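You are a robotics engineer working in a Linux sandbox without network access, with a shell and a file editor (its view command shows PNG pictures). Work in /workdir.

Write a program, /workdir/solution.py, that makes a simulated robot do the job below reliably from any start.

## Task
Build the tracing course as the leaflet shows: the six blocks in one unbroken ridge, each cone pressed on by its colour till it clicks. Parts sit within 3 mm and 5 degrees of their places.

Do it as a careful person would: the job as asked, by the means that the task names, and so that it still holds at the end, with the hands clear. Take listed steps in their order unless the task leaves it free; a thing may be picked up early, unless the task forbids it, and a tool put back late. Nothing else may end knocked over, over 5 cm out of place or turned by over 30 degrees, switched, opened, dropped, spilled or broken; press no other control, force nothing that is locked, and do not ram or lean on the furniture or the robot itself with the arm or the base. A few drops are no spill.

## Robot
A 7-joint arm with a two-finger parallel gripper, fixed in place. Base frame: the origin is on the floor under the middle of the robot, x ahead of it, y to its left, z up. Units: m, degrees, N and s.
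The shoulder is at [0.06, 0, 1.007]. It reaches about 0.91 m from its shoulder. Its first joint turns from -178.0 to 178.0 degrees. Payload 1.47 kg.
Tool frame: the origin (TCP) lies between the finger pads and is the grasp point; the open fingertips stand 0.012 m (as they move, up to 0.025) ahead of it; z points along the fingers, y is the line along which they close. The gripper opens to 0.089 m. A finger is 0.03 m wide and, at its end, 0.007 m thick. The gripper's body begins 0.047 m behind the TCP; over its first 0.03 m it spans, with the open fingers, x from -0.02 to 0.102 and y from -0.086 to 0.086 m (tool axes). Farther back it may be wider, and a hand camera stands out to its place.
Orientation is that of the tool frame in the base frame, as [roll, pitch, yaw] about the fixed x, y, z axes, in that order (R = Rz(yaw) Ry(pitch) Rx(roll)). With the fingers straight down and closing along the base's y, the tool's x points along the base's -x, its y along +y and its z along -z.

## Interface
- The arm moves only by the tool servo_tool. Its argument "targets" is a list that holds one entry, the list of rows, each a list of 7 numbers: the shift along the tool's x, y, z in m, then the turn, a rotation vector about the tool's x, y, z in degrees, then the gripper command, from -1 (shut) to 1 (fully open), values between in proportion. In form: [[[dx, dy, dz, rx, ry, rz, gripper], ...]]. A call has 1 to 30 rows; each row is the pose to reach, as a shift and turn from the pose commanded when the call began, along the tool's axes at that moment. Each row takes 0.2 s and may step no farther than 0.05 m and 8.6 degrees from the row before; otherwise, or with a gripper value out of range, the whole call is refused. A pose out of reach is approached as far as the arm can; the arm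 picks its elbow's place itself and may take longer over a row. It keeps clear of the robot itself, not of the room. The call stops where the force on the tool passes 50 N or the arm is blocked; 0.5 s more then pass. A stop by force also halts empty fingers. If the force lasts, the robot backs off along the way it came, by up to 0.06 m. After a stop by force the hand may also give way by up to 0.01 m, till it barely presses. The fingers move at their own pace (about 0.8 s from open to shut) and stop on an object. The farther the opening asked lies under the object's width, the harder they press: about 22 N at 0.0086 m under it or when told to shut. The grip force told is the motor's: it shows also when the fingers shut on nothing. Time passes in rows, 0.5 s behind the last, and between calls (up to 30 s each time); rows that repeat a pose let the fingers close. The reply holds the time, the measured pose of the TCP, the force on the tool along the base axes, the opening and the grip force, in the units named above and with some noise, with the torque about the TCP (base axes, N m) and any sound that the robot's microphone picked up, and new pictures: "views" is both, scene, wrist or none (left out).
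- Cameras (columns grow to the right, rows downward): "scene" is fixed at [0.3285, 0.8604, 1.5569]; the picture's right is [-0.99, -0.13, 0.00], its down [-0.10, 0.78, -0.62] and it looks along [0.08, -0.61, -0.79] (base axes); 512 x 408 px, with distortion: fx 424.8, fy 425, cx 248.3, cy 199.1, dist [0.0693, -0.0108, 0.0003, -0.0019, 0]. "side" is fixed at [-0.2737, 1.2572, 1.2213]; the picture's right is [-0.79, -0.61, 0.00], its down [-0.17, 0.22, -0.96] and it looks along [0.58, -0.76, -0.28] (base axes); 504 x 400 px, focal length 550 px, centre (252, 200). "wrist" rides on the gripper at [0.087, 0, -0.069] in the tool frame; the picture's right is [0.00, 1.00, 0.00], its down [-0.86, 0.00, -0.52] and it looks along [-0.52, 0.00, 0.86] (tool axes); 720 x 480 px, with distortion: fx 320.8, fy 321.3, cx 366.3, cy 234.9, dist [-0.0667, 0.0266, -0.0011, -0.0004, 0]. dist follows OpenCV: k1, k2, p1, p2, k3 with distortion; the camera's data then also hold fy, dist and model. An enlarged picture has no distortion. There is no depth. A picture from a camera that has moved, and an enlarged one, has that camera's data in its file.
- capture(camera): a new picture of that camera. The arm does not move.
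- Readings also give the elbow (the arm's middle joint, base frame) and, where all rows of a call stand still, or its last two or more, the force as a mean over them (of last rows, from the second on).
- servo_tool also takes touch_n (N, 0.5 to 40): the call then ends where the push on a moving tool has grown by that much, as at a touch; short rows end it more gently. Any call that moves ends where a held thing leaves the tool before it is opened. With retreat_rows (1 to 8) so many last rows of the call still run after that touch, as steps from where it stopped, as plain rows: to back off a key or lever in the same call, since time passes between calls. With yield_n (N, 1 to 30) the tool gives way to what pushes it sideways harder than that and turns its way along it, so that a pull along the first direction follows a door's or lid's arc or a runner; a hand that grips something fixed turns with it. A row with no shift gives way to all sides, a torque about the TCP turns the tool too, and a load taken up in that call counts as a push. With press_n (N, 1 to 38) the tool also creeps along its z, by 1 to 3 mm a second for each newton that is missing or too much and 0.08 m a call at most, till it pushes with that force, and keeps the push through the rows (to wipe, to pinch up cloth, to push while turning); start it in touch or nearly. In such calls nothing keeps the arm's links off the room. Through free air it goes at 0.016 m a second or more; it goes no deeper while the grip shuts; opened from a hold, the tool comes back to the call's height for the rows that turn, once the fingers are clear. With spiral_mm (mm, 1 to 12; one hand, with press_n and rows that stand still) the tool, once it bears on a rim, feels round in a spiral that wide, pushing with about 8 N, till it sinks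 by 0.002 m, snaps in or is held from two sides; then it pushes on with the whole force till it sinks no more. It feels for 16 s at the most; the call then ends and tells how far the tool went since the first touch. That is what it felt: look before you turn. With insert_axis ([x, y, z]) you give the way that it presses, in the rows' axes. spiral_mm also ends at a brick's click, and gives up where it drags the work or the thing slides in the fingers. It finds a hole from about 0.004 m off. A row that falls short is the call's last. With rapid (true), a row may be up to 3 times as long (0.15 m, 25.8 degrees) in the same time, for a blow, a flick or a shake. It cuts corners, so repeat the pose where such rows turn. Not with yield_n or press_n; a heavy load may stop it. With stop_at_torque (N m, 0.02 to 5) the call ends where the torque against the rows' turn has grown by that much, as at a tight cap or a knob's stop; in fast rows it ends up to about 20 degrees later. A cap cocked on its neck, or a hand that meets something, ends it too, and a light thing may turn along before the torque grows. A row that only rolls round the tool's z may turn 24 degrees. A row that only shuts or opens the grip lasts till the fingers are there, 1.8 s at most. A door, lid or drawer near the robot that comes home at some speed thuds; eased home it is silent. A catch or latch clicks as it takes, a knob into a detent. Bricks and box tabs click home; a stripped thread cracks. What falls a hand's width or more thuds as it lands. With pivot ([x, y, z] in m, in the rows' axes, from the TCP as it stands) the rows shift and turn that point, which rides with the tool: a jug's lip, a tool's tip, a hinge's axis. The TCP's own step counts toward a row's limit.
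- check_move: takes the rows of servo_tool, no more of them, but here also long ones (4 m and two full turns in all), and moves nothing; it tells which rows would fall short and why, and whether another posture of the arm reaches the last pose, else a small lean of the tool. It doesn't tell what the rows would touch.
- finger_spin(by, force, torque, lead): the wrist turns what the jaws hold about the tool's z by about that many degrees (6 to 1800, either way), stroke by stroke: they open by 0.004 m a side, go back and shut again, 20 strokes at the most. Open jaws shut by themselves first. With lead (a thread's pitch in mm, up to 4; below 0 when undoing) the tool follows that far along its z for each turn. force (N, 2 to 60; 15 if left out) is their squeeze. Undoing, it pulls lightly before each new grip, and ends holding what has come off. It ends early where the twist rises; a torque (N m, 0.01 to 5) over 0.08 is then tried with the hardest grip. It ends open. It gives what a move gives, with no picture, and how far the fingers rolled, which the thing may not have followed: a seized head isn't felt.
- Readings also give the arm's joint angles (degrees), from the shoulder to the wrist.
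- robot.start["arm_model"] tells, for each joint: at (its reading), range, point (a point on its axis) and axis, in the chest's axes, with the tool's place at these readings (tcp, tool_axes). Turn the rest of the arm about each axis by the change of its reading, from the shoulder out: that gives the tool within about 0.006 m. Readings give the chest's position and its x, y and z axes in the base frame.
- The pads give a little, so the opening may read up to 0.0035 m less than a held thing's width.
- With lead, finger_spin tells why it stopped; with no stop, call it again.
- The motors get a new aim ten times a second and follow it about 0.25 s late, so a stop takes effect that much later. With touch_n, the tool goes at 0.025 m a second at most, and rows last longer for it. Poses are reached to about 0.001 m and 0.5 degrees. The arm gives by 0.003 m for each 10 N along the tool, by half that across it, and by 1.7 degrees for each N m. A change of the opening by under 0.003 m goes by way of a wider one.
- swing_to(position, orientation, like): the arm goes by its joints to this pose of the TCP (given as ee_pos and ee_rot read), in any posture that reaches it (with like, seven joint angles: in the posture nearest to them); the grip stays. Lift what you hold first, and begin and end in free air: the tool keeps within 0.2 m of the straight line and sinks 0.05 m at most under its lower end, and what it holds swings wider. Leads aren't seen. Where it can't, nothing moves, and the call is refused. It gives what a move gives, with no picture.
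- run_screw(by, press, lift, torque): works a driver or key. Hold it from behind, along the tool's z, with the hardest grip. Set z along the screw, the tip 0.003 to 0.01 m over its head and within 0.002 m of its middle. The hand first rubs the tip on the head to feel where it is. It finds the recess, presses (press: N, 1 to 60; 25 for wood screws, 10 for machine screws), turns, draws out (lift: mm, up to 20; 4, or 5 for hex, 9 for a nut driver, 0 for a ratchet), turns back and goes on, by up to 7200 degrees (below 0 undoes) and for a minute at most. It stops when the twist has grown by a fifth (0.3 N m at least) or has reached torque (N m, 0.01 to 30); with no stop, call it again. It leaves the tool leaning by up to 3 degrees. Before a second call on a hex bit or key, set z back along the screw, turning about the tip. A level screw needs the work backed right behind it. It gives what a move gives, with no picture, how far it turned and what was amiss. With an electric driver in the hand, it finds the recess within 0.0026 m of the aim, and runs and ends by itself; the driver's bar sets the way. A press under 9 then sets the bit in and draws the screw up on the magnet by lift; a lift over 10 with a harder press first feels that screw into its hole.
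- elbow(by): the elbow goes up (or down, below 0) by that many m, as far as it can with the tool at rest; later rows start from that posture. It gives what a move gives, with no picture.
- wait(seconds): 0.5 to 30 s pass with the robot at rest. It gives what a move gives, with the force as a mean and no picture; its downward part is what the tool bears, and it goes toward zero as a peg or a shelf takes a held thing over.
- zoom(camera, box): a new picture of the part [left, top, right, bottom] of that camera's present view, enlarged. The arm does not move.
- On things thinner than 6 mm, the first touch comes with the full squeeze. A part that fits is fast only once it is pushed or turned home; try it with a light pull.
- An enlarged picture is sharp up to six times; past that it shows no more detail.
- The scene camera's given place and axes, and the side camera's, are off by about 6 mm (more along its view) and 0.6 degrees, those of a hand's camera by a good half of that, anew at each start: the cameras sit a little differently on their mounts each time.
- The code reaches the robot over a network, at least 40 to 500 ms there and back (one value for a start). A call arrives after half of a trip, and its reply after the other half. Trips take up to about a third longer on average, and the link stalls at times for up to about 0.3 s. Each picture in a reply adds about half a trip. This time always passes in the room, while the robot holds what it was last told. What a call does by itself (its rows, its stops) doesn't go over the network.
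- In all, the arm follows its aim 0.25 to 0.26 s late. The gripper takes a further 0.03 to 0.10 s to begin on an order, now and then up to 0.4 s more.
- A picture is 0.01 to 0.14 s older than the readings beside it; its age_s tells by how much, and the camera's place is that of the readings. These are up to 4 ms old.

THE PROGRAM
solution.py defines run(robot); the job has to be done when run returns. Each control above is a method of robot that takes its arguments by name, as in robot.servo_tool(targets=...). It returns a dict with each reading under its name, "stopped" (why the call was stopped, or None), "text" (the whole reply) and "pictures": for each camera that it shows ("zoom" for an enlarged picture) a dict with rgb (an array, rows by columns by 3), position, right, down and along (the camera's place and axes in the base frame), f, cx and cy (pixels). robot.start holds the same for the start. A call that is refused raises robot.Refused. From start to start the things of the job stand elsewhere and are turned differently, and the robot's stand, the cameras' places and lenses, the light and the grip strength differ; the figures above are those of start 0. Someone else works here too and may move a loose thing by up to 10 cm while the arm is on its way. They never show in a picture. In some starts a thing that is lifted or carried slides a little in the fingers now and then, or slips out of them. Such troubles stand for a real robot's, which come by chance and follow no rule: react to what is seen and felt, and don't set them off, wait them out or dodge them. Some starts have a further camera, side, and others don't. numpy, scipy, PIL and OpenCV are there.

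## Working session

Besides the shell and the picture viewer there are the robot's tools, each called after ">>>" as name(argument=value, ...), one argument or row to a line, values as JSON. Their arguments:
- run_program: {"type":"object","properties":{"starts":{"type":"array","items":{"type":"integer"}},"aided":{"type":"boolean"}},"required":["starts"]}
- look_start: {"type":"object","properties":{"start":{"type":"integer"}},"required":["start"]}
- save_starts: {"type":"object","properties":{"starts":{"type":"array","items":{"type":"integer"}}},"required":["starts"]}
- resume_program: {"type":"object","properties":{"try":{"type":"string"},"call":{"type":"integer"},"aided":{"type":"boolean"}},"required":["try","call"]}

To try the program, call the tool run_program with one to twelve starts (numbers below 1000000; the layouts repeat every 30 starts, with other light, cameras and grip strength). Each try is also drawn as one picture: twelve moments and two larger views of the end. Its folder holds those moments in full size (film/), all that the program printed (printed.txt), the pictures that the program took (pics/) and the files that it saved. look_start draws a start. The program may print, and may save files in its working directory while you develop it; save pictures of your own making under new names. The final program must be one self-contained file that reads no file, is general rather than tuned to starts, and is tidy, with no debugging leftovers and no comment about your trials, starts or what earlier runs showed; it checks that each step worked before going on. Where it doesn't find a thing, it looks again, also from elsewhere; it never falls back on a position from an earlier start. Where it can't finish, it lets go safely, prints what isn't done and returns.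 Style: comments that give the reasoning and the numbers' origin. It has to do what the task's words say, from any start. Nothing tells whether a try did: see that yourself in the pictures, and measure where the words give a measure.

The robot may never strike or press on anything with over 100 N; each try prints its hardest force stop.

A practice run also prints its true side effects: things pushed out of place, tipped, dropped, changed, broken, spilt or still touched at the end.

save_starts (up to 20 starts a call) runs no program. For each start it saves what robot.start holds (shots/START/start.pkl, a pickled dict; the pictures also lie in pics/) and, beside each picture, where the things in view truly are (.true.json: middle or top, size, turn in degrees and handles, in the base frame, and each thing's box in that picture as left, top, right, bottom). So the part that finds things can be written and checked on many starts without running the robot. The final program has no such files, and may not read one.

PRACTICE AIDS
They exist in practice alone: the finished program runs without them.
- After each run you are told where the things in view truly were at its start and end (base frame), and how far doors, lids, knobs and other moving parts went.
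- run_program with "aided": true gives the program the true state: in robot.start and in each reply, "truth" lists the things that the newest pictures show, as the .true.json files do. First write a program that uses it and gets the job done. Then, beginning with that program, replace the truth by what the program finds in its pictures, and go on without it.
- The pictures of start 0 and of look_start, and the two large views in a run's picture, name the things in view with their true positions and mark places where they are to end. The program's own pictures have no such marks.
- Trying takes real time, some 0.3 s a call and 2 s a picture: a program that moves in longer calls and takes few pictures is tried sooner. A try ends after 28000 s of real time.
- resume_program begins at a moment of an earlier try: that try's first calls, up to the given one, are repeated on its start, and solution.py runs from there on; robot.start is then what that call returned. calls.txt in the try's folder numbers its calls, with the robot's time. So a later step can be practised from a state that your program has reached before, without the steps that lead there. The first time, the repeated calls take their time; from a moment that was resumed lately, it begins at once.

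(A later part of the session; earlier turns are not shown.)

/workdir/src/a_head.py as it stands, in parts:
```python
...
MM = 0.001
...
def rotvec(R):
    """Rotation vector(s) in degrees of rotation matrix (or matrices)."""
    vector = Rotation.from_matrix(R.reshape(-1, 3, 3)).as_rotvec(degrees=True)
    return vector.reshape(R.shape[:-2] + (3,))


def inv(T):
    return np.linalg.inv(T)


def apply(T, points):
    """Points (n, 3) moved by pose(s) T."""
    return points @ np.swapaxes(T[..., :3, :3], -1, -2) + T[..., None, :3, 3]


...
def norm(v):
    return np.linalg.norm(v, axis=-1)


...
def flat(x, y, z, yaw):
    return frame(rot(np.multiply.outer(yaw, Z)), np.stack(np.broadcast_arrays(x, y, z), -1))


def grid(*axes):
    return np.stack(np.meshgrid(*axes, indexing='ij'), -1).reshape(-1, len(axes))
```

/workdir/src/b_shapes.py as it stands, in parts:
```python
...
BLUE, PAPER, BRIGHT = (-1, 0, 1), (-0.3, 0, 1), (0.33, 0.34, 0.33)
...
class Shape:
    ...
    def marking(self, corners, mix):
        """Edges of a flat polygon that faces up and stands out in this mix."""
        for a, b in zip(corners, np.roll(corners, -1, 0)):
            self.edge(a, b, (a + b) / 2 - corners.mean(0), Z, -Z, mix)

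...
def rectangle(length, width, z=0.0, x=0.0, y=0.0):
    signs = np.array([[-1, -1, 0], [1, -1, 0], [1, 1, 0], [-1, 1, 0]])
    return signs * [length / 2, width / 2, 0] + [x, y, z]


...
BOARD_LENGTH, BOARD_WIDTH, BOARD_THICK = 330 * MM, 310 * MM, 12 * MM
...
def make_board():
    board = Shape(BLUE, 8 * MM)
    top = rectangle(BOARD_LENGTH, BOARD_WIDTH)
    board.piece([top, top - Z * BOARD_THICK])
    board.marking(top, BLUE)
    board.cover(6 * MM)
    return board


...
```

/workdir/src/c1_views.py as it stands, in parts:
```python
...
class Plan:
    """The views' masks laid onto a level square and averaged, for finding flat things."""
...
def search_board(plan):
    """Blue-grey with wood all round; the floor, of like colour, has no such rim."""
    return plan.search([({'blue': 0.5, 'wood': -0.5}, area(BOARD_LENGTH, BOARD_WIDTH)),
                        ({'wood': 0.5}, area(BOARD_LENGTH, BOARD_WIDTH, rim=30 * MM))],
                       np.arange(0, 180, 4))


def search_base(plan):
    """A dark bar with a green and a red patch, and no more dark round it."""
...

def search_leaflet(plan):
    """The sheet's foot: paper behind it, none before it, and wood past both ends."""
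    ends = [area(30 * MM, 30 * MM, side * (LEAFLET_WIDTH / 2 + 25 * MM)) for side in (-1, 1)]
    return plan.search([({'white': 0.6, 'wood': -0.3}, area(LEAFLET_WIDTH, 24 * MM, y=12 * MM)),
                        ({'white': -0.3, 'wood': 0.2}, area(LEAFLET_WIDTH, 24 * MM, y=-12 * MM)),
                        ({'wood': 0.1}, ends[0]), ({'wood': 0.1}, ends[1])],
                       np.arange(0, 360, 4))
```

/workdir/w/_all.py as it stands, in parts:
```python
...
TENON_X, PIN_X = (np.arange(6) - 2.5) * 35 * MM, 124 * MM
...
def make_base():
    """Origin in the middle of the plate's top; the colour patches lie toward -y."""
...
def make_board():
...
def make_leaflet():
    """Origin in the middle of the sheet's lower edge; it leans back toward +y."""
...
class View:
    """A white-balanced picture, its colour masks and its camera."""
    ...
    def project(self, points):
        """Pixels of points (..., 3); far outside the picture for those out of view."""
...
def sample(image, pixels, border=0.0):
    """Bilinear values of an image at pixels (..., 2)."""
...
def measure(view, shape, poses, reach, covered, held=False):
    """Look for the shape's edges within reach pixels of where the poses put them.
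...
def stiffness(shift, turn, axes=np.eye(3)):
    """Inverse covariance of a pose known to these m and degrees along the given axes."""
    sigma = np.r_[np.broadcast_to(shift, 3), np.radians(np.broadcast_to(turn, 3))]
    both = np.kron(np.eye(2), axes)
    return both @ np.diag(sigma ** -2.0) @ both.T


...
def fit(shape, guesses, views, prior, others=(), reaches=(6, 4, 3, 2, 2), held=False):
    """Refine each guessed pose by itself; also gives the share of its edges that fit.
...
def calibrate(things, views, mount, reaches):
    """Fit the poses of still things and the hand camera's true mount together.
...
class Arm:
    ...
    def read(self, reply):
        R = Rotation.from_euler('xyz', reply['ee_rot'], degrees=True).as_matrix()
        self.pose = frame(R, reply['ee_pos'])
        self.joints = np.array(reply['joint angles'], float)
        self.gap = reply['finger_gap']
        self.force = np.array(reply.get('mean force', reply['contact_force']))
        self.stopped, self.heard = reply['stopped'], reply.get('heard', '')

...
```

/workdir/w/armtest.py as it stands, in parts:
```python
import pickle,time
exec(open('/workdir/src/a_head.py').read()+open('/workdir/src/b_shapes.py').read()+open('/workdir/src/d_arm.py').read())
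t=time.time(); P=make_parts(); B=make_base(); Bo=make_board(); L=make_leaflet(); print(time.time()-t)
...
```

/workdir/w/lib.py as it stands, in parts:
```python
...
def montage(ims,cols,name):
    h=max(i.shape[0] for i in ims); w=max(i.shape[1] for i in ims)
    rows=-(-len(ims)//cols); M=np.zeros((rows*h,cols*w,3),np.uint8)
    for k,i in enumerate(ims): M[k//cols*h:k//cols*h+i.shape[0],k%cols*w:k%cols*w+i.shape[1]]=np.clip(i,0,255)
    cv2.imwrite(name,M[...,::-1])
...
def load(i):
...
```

View /workdir/w/m.png

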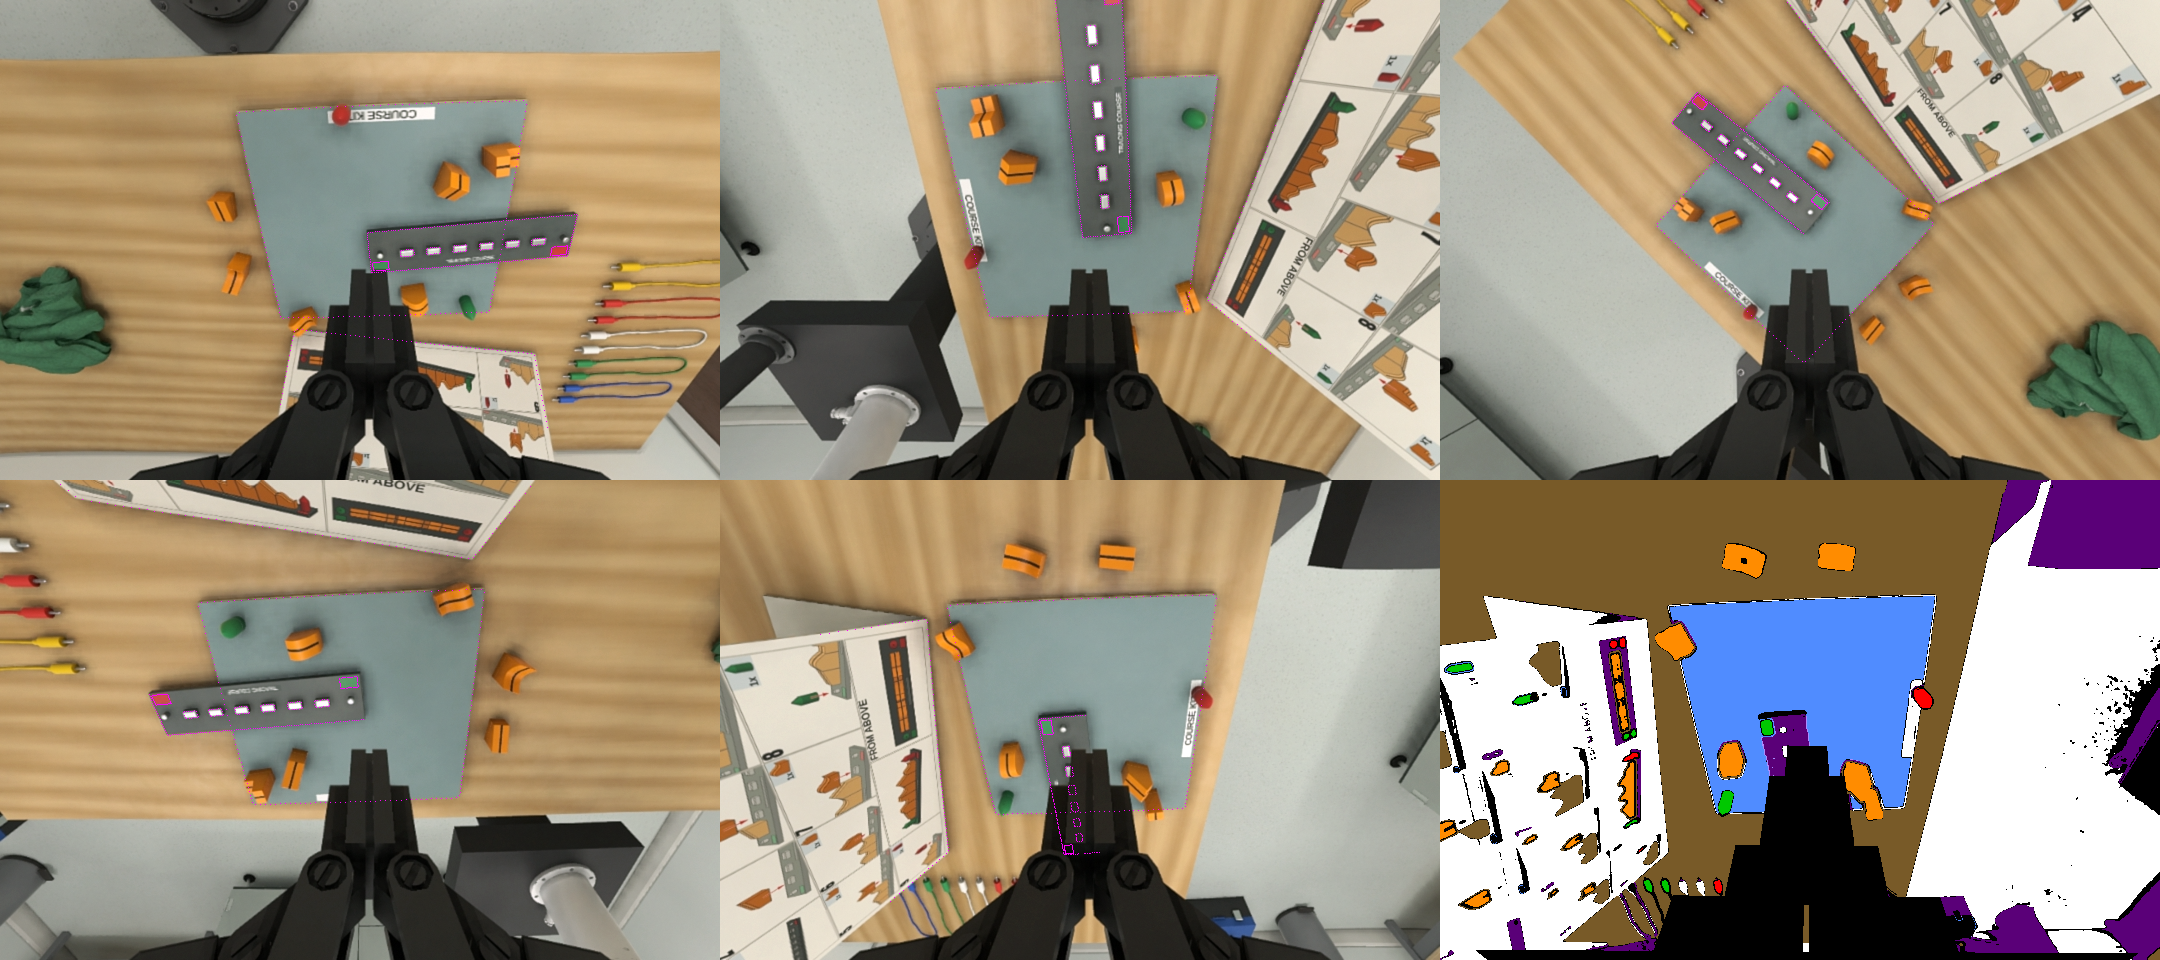

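```bash
cd /workdir/w && python3 t3.py
```

```text
0 sc 0.85 0.71 0.81 mount [-1.1 -3.4 -2.5] [-0.26  0.04  0.04] board [ 0.3 -0.6 -0.3] 0.0 base [ 0.9 -2.   0.9] -0.5 0.3 0 leaf [ -1.  93. 130.] 0.1 t 4.9 0.3
1 sc 0.77 0.54 0.87 mount [  0.8   0.4 -10.6] [ 0.01 -0.2   0.39] board [0.7 0.7 0.2] -0.2 base [0.5 0.6 1. ] -0.2 0.5 0 leaf [  0.  93. 130.] -0.2 t 5.5 0.6
2 sc 0.78 0.51 0.81 mount [0.3 1.3 1.7] [-0.52 -0.04 -0.27] board [ 0.9 -1.4 -0. ] -0.3 base [ 0.2  0.3 -0.3] -0.2 0.8 1 leaf [ -2.  92. 130.] 0.3 t 5.8 0.3
3 sc 0.73 0.41 0.77 mount [-2.8 -6.9 -8.6] [ 0.14  0.13 -0.12] board [ 0.  -0.3 -0.2] -0.6 base [ 0.  -0.1  0.5] -0.6 0.5 0 leaf [-179. -501.  138.] 175.7 t 6.2 0.3
4 sc 0.79 0.62 0.84 mount [-0.5 -2.3  0. ] [-0.24  0.37 -0.36] board [-0.4 -0.1 -1. ] 0.4 base [-0.4  0.2 -0.2] 0.4 0.1 0 leaf [ -0.  94. 131.] 0.1 t 5.1 0.3
5 sc 0.79 0.54 0.85 mount [-1.3 -1.  -4.2] [ 0.04  0.2  -0.65] board [-0.7  0.8 -0.9] 0.2 base [ 0.1  1.3 -0.8] 0.5 0.9 1 leaf [  1.  94. 131.] 0.1 t 3.5 0.3
6 sc 0.78 0.66 0.84 mount [ 0.1  3.3 -1.1] [ 0.09 -0.34 -0.2 ] board [-0.1 -0.9 -0.7] 0.4 base [-0.1 -0.8 -0.1] 0.4 0.6 0 leaf [  0.  93. 130.] 0.2 t 4.1 0.3
7 sc 0.76 0.56 0.76 mount [-4.3 -0.6 -7.5] [-0.2  -0.36 -0.32] board [ 0.   1.3 -0.3] 0.7 base [ 0.2 -1.1  0.5] -0.1 0.9 1 leaf [  3.  94. 130.] 0.1 t 5.3 0.3
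8 sc 0.77 0.61 0.80 mount [-2.9 -1.5 -6.3] [-0.02 -0.04  0.54] board [-0.3 -0.7 -0.7] -0.4 base [ 0.9 -1.1 -0.7] -0.5 0.6 1 leaf [-338. -519.  139.] 178.5 t 4.4 0.5
9 sc 0.76 0.60 0.78 mount [ 1.1  1.  -0.4] [ 0.13 -0.3   0.36] board [-1.   0.5 -0.2] -0.4 base [-1.1  0.   0.6] 0.1 0.3 0 leaf [-296. -487.  138.] 179.6 t 6.4 0.4
10 sc 0.78 0.62 0.81 mount [-1.7 -0.9 -6.2] [0.25 0.18 0.41] board [ 0.  -0.4  0.6] -0.1 base [-2.   1.1  0.5] -0.4 4.1 4 leaf [-203. -486.  137.] -179.3 t 4.1 0.6
11 sc 0.79 0.55 0.87 mount [ -3.    0.2 -17. ] [-0.34  0.12  0.16] board [ 1.1 -0.2  0.7] -0.5 base [0.6 2.1 0.9] -0.5 3.3 4 leaf [ -2.  92. 129.] -0.3 t 5.5 0.3
12 sc 0.77 0.60 0.82 mount [-1.  -1.2 -2.7] [ 0.12 -0.04 -0.01] board [ 0.4  0.7 -1.3] -0.2 base [ 0.1  0.5 -0.4] -0.2 0.1 0 leaf [ -2.  93. 130.] -0.5 t 7.5 0.5
13 sc 0.76 0.61 0.89 mount [-3.6 -0.1 -5.4] [-0.14  0.41 -0.16] board [ 0.6 -0.2 -0.1] -0.1 base [0.7 0.1 0.2] -0.2 0.3 0 leaf [  1.  94. 131.] 0.7 t 7.0 0.7
14 sc 0.74 0.67 0.83 mount [-1.6  0.9  0.5] [-0.24  0.36 -0.09] board [ 0.1 -0.3 -0.7] 0.2 base [-0.9 -0.7 -0.1] 0.3 0.5 1 leaf [  2.  94. 131.] 0.6 t 3.8 0.5
15 sc 0.77 0.48 0.88 mount [-0.5  0.6 -4.3] [-0.23  0.04 -0.36] board [-0.3  1.3 -0.1] 0.1 base [-0.6  2.8 -0.1] 0.2 0.5 0 leaf [  3.  94. 130.] 0.6 t 3.5 0.3
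16 sc 0.77 0.52 0.79 mount [-0.4  0.8 -1.3] [0.16 0.43 0.17] board [0.2 1.3 0.2] -0.1 base [-0.2  2.   0.7] 0.0 0.4 0 leaf [-269. -519.  137.] 171.8 t 4.1 0.3
17 sc 0.78 0.51 0.81 mount [ 0.6 -0.5 -3.3] [0.37 0.09 0.46] board [-0.2  0.3 -1.4] 0.1 base [ 1.   0.4 -1. ] 0.0 0.5 1 leaf [-138. -508.  140.] -176.3 t 4.4 0.5
18 sc 0.78 0.57 0.84 mount [-4.6 -1.4 -2. ] [-0.15  0.44 -0.01] board [-0.1  0.3 -0.5] 0.7 base [-0.2  0.6 -0.1] 0.6 0.1 0 leaf [  1.  95. 131.] 0.9 t 5.4 0.4
19 sc 0.77 0.64 0.85 mount [ 1.7  0.  -2.1] [-0.11 -0.04 -0.53] board [-1.   0.9 -0.8] 0.4 base [-0.2  2.  -0.8] -0.1 0.7 1 leaf [ -0.  94. 131.] -0.3 t 3.5 0.3
20 sc 0.75 0.39 0.81 mount [ 0.3  1.7 -5.1] [ 0.15  0.66 -0.29] board [-0.7 -0.5 -0.8] 0.1 base [-0.8 -0.9  0.2] 0.1 0.1 0 leaf [ -1.  94. 131.] 0.1 t 3.3 0.3
21 sc 0.76 0.53 0.85 mount [ 1.6  2.9 -4.3] [-0.03 -0.32  0.03] board [-0.3 -0.5 -0.9] -0.1 base [-0.3 -1.1 -0. ] 0.3 1.0 0 leaf [ -3.  94. 130.] -0.1 t 3.5 0.3
22 sc 0.79 0.46 0.83 mount [ 3.7 -1.5  1.9] [-0.23 -0.47  0.16] board [ 0.1 -0.3  0.3] -0.4 base [-0.  -0.4  1.1] -0.4 0.4 0 leaf [ -4.  93. 129.] 0.1 t 3.7 0.3
23 sc 0.79 0.62 0.84 mount [ -0.6   1.1 -14.7] [ 0.22 -0.28 -0.23] board [-0.1  1.   0.5] 0.3 base [-2.6 -0.5  0.5] 0.5 3.3 3 leaf [  2.  94. 129.] 0.1 t 3.5 0.3
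24 sc 0.80 0.67 0.76 mount [ 1.1 -0.7 -2.1] [ 0.06 -0.09  0.13] board [-0.3  0.2  0.1] -0.5 base [-1.9  1.4  0.3] -0.7 0.9 1 leaf [-201. -521.  138.] -170.6 t 5.9 0.5
25 sc 0.77 0.53 0.81 mount [ 2.5 -1.6 -5.6] [-0.17  0.12  0.04] board [0.6 0.1 0.2] 0.2 base [0.4 0.  1. ] 0.2 0.1 0 leaf [  1.  93. 128.] 0.3 t 3.7 0.3
26 sc 0.77 0.67 0.84 mount [-0.9 -1.1 -3.7] [-0.16  0.02  0.66] board [ 1.9  0.2 -0. ] -0.4 base [ 0.5 -0.9  0.3] 0.2 0.6 1 leaf [ -1.  92. 129.] -0.6 t 3.6 0.3
27 sc 0.76 0.60 0.81 mount [ 1.6  1.1 -2.7] [-0.3   0.18  0.04] board [ 1.1 -0.7  0.5] -0.4 base [ 1.  -0.7  1.4] -0.3 0.4 0 leaf [ -3.  93. 129.] 0.2 t 3.6 0.2
28 sc 0.75 0.66 0.87 mount [-1.3  2.  -6.6] [-0.08 -0.09  0.25] board [ 0.4  0.2 -0.5] -0.8 base [ 0.2 -0.   0.1] -0.4 0.5 1 leaf [ -2.  93. 129.] -0.7 t 3.2 0.4
29 sc 0.76 0.51 0.83 mount [-3.2 -1.  -7.6] [-0.23 -0.11  0.12] board [-0.8  0.7 -0.5] -0.0 base [-1.   0.6 -0.1] -0.1 0.1 0 leaf [  1.  95. 131.] 0.5 t 3.2 0.3
```

```bash
cd /workdir && python3 - <<'EOF'
s=open('src/c1_views.py').read()
s=s.replace('''def search_leaflet(plan):
    """The sheet's foot: paper behind it, none before it, and wood past both ends."""''','''def search_leaflet(plan, heading):
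    """The sheet's foot: paper behind it, none before it, and wood past both ends.

    It faces whoever looks at the kit along heading; the bench's front edge, with the
    pale floor beyond it, would face the other way.
    """''')
s=s.replace("""({'wood': 0.1}, ends[1])],
                       np.arange(0, 360, 4))""","""({'wood': 0.1}, ends[1])],
                       heading - 90 + np.arange(-88, 90, 4))""")
open('src/c1_views.py','w').write(s)
EOF
cd w && cat > t4.py <<'EOF'
from lib import *
B,BO,L=make_base(),make_board(),make_leaflet()
out={}
for i in range(30):
    D,T,views=load(i)
    mid=np.array(T['course kit board']['centre'])*[1,1,0]+[0.01,-0.01,0.752]
    board,s1=search_board(Plan(views,mid,0.3,0.005))
    base,s2=search_base(Plan(views,mid+Z*0.008,0.45,0.004))
    leaf,s3=search_leaflet(Plan(views,mid-Z*0.012,0.6,0.006),np.degrees(np.arctan2(mid[1],mid[0]-.06)))
    out[i]=(board,base,leaf)
    e=apply(inv(leaf),np.array([T['course leaflet']['centre']]))[0]
    if abs(e[0])>0.02 or abs(e[1]-0.093)>0.02: print(i,e)
pickle.dump(out,open('coarse.pkl','wb'))
EOF
python3 t4.py; cat > t5.py <<'EOF'
from lib import *
B,BO,L=make_base(),make_board(),make_leaflet()
C=pickle.load(open('coarse.pkl','rb'))
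acc={}
for i in range(0,30,2):
    D,T,views=load(i); board,base,leaf=C[i]
    things=[(BO,board,stiffness(0.05,[0.05,0.05,10])),(B,base,stiffness(0.02,[3,3,10])),(L,leaf,stiffness(0.05,[0.2,0.2,10]))]
    mount,P=calibrate(things,views,np.eye(4),(10,8,6,4,3,2,2,2))
    for name,sh,p in zip(('board','base','leaf'),(BO,B,L),P):
        E=sh.edges.copy()
        groups={'all':np.ones(len(E),bool)}
        if name=='base':
            groups={'far':(E[:,5]==0).all(1)&(abs(E[:,4,2])<.1),'near':(E[:,5]==0).all(1)&(abs(E[:,4,2])>.1),'tenon':E[:,5,0]==0.33,'green':E[:,5,0]==-1.3,'red':E[:,5,0]==1}
        for g,m in groups.items():
          for ax in (0,1):
           for side in (1,-1):
            sh.edges=E[m&(abs(E[:,1,ax])<.1)]
            if len(sh.edges)==0: continue
            if g in('far','near') and side==-1: continue
            for v in views:
                if g not in ('far','near'):
                    EE=E[m&(abs(E[:,1,ax])<.1)]; eye=apply(inv(p),v.camera[None,:3,3])[0]
                    sh.edges=EE[np.sum((eye-EE[:,0])*EE[:,2],1)*side>0]
                    if len(sh.edges)==0: continue
                w,o,c,J,_=measure(v,sh,p[None],3,np.zeros((480,720),np.float32))
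                acc.setdefault((name,g,'xy'[ax],'near' if side>0 else 'far'),[]).extend(np.c_[o,o/norm(J[:,:3])*1e3][c>0.5])
        sh.edges=E
for k,a in acc.items():
    a=np.array(a); print(k,len(a),'px %.2f +- %.2f'%(np.median(a[:,0]),1.48*np.median(abs(a[:,0]-np.median(a[:,0])))),'mm %.2f'%np.median(a[:,1]))
EOF
python3 t5.py
```

```text
('board', 'all', 'x', 'near') 998 px -0.17 +- 0.14 mm -0.18
('board', 'all', 'x', 'far') 3606 px -0.03 +- 0.15 mm -0.04
('board', 'all', 'y', 'near') 1064 px -0.18 +- 0.14 mm -0.19
('board', 'all', 'y', 'far') 3877 px -0.04 +- 0.17 mm -0.05
('base', 'far', 'x', 'near') 1801 px 0.48 +- 0.58 mm 0.62
('base', 'far', 'y', 'near') 6197 px -0.16 +- 0.47 mm -0.22
('base', 'near', 'x', 'near') 50 px 0.87 +- 0.27 mm 1.18
('base', 'near', 'y', 'near') 499 px 0.25 +- 0.15 mm 0.32
('base', 'tenon', 'x', 'near') 1076 px -0.68 +- 0.56 mm -0.88
('base', 'tenon', 'x', 'far') 1152 px -0.31 +- 0.57 mm -0.41
('base', 'tenon', 'y', 'near') 2080 px -0.37 +- 0.33 mm -0.49
('base', 'tenon', 'y', 'far') 2379 px -0.32 +- 0.42 mm -0.43
('base', 'green', 'x', 'near') 516 px 0.12 +- 0.21 mm 0.17
('base', 'green', 'x', 'far') 540 px 0.03 +- 0.20 mm 0.04
('base', 'green', 'y', 'near') 898 px 0.09 +- 0.23 mm 0.11
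('base', 'green', 'y', 'far') 854 px -0.05 +- 0.27 mm -0.07
('base', 'red', 'x', 'near') 476 px 0.18 +- 0.17 mm 0.22
('base', 'red', 'x', 'far') 533 px 0.08 +- 0.21 mm 0.10
('base', 'red', 'y', 'near') 824 px 0.11 +- 0.18 mm 0.15
('base', 'red', 'y', 'far') 874 px 0.06 +- 0.21 mm 0.09
('leaf', 'all', 'x', 'near') 213 px 0.63 +- 0.68 mm 0.62
('leaf', 'all', 'x', 'far') 1428 px 0.31 +- 0.76 mm 0.46
('leaf', 'all', 'y', 'far') 3476 px -0.00 +- 0.13 mm -0.00
```

```bash
cd /workdir/w && python3 - <<'EOF'
from lib import *
D=pickle.load(open('/workdir/runs/007_start12/D.pkl','rb'))
print([ (d[0]) for d in D])
ims=[]
for d in D:
    if 'base' in d[0] or 'tenon' in d[0] or 'pin' in d[0]:
        p=d[-1]['pictures']; k=list(p)[0]; ims.append(cv2.resize(p[k]['rgb'],(720,480)))
montage(ims[:6],3,'m.png')
EOF
```

```text
['base', 'base', 'base', 'base', 'base', 'grip', 'grip', 'grip', 'grip', 'grip', 'grip', 'grip', 'grip']
```

View /workdir/w/m.png

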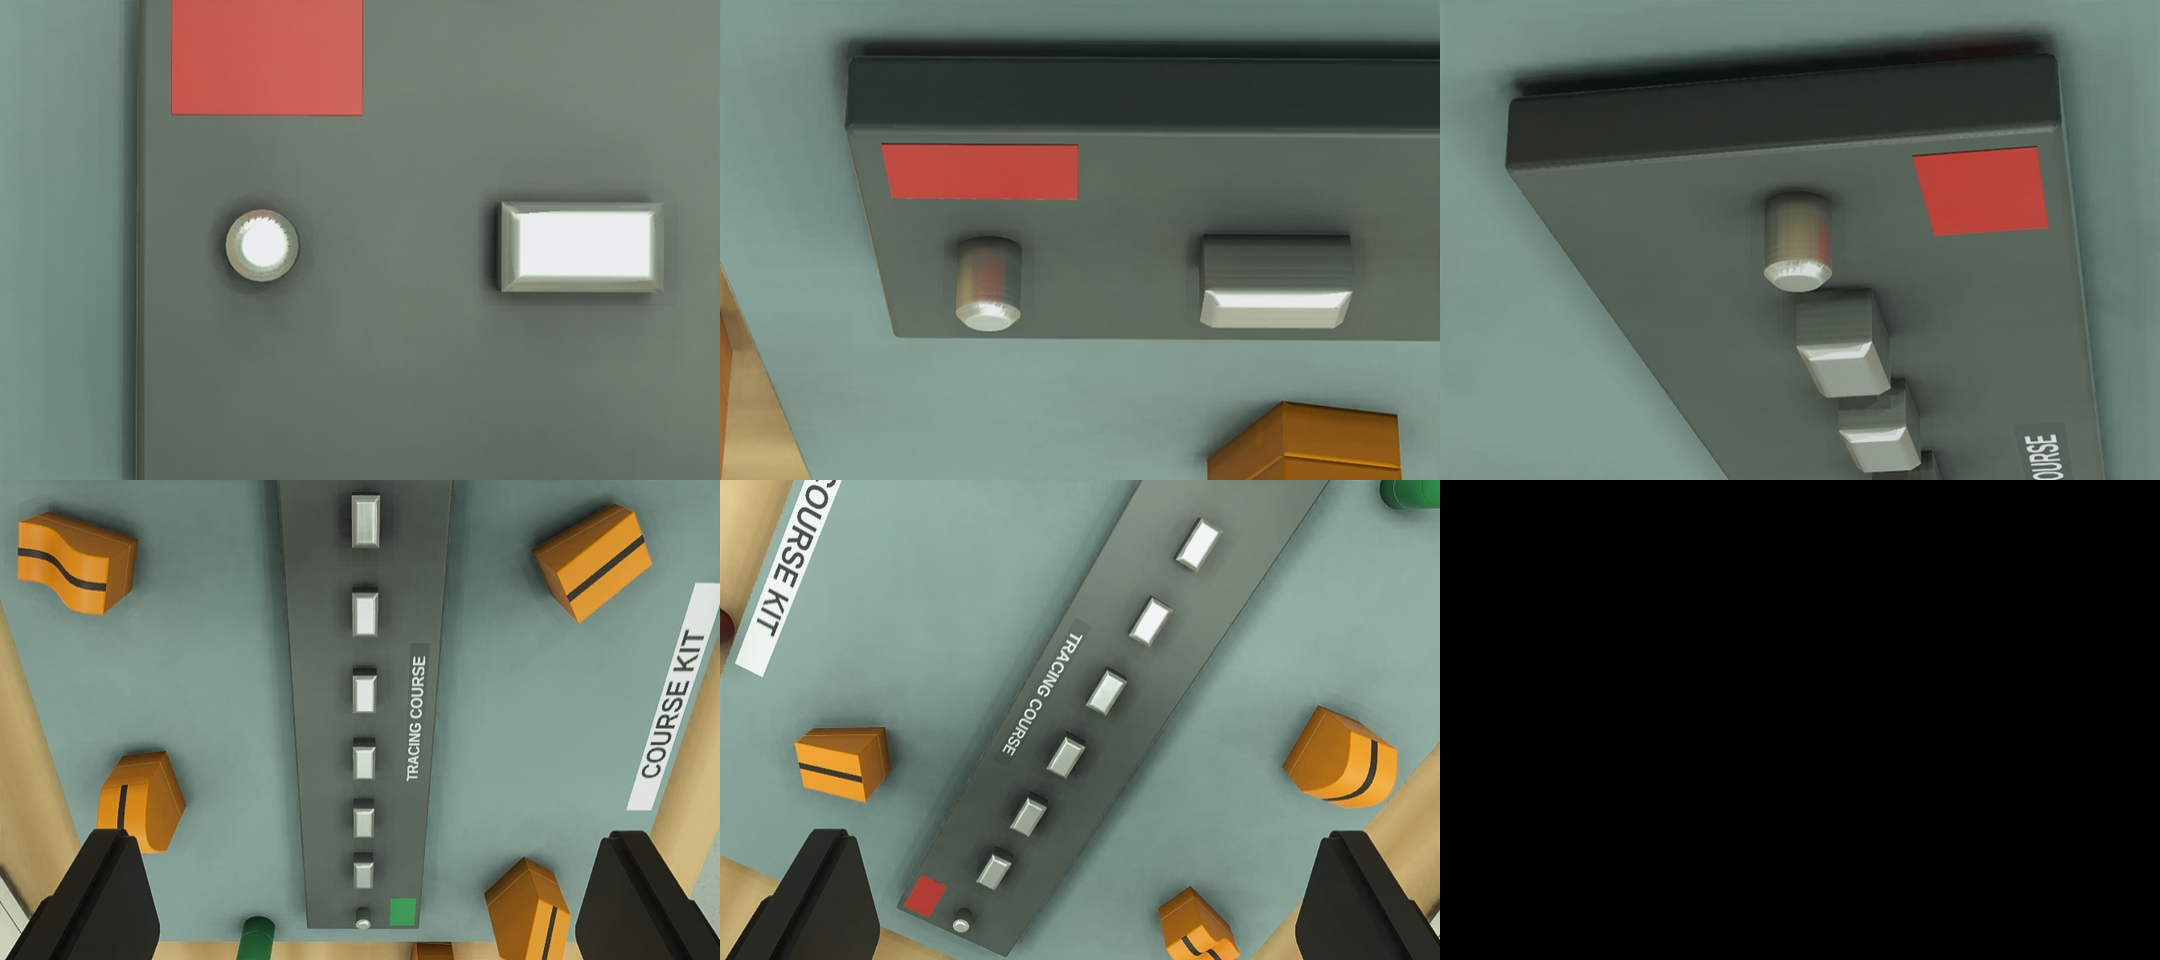

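```bash
cd /workdir && python3 - <<'EOF'
s=open('src/b_shapes.py').read()
s=s.replace("    board.marking(top, BLUE)\n","    board.marking(rectangle(BOARD_LENGTH - 3 * MM, BOARD_WIDTH - 3 * MM), BLUE)    # inside a rim\n")
open('src/b_shapes.py','w').write(s)
EOF
cd w && python3 t5.py; cat > t6.py <<'EOF'
from lib import *
B,BO,L=make_base(),make_board(),make_leaflet()
C=pickle.load(open('coarse.pkl','rb'))
A=[];M=[];S={}
for i in range(30):
    D,T,views=load(i); board,base,leaf=C[i]
    things=[(BO,board,stiffness(0.05,[0.05,0.05,10])),(B,base,stiffness(0.02,[3,3,10])),(L,leaf,stiffness(0.05,[0.2,0.2,10]))]
    mount,P=calibrate(things,views,np.eye(4),(10,8,6,4,3,2,2,2))
    S[i]=(mount,P)
    tb,tbo=T['course base'],T['course kit board']
    A.append(np.r_[np.array(tb['centre'])-tbo['centre'],(apply(P[1],np.array([[0,0,-.001]]))[0]-tb['centre']),P[0,:3,3]-tbo['centre']-Z*.006,P[2,2,3]-.74]*1e3)
    M.append(np.r_[mount[:3,3]*1e3,rotvec(mount[:3,:3])])
A=np.array(A);M=np.array(M)
print('scale',(A[:,:2]*(A[:,3:5]-A[:,6:8])).sum()/(A[:,:2]**2).sum()); print(A[:,3:].mean(0),A[:,3:].std(0)); print(M.mean(0),M.std(0))
pickle.dump(S,open('fine.pkl','wb'))
EOF
python3 t6.py
```

```text
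('board', 'all', 'x', 'near') 971 px 0.06 +- 0.15 mm 0.06
('board', 'all', 'x', 'far') 3499 px 0.00 +- 0.13 mm 0.00
('board', 'all', 'y', 'near') 1065 px 0.13 +- 0.15 mm 0.14
('board', 'all', 'y', 'far') 3868 px 0.04 +- 0.17 mm 0.06
('base', 'far', 'x', 'near') 1818 px 0.04 +- 0.30 mm 0.05
('base', 'far', 'y', 'near') 6285 px -0.14 +- 0.53 mm -0.18
('base', 'near', 'x', 'near') 50 px 0.50 +- 0.26 mm 0.66
('base', 'near', 'y', 'near') 499 px 0.10 +- 0.13 mm 0.13
('base', 'tenon', 'x', 'near') 1075 px -0.70 +- 0.37 mm -0.90
('base', 'tenon', 'x', 'far') 1161 px -0.42 +- 0.45 mm -0.54
('base', 'tenon', 'y', 'near') 2147 px -0.51 +- 0.34 mm -0.67
('base', 'tenon', 'y', 'far') 2326 px -0.25 +- 0.40 mm -0.33
('base', 'green', 'x', 'near') 524 px 0.48 +- 0.38 mm 0.66
('base', 'green', 'x', 'far') 534 px 0.21 +- 0.98 mm 0.26
('base', 'green', 'y', 'near') 868 px -0.01 +- 0.20 mm -0.02
('base', 'green', 'y', 'far') 845 px -0.02 +- 0.29 mm -0.03
('base', 'red', 'x', 'near') 477 px 0.47 +- 0.26 mm 0.65
('base', 'red', 'x', 'far') 529 px -0.28 +- 0.27 mm -0.36
('base', 'red', 'y', 'near') 824 px -0.01 +- 0.18 mm -0.02
('base', 'red', 'y', 'far') 868 px 0.15 +- 0.18 mm 0.20
('leaf', 'all', 'x', 'near') 209 px 0.21 +- 0.17 mm 0.19
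('leaf', 'all', 'x', 'far') 1479 px 0.01 +- 0.26 mm 0.01
('leaf', 'all', 'y', 'far') 3482 px -0.00 +- 0.12 mm -0.00
scale 0.0040941545962904415
[-0.0991  0.1178 -0.1639  0.0535  0.0657  0.4489  3.2389] [0.6392 0.7536 0.7662 0.6637 0.7026 0.7205 0.8794]
[-0.6554 -0.3442 -1.3009 -0.083   0.0375 -0.0546] [2.0415 1.9527 4.3269 0.1955 0.2756 0.2861]
```

```bash
cd /workdir/w && cat > t7.py <<'EOF'
from lib import *
B=make_base()
D=pickle.load(open('/workdir/runs/007_start12/D.pkl','rb'))
views=[]
for d in D[:5]:
    p=d[-1]['pictures']; k=list(p)[0]; views.append(View(p[k],np.ones(3)))
    print(k,views[-1].f,views[-1].camera[:3,3])
mount,_=pickle.load(open('fine.pkl','rb'))[12]; print(mount[:3,3])
ims=[]
pose=flat(0.4,0.5,0.764,-90)
for v in views:
    v.camera=v.told@(mount if False else np.eye(4))
for v in views[3:]:
    p,sc=fit(B,pose,[v],stiffness(0.01,[.1,.1,3]),reaches=(20,12,8,4,3,2,2)); p=p[0]; print(p[:3,3],sc)
    for z in (0,0.0085):
        g=grid(np.arange(-40,40,0.125)*MM,np.arange(-150,150,0.125)*MM,[z])[:,[1,0,2]]
        im=sample(v.rgb,v.project(apply(p,g))).reshape(640,2400,3)[100 if z else 0:540 if z else 640].copy()
        im=np.clip(im,0,255).astype(np.uint8)
        for x in np.r_[TENON_X*1e3-7.5,TENON_X*1e3+7.5,-124,124] if z else (-138,-135,-113,113,135,138):
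            X_=int(round((x+150)*8)); im[::3,X_]=(255,0,255)
        ims.append(im)
cv2.imwrite('m.png',np.vstack(ims)[...,::-1])
EOF
python3 t7.py; grep -o "start cone[^;]*;" ../runs/009_start4/printed.txt | tail -2; ls ../runs/009_start4
```

```text
zoom [1917.8 1917.8] [0.4009 0.3905 0.9845]
zoom [1917.8 1917.8] [0.1815 0.3903 0.8629]
zoom [1917.8 1917.8] [0.3623 0.175  0.8622]
zoom [559.5 559.5] [0.4011 0.3753 0.9814]
zoom [559.5 559.5] [0.3582 0.5741 0.9999]
[-0.0007 -0.0013  0.0004]
[0.3991 0.5021 0.7636] [0.7346]
[0.4027 0.4992 0.7617] [0.5265]
calls.txt
film
film.png
pics
printed.txt
solution.py
```

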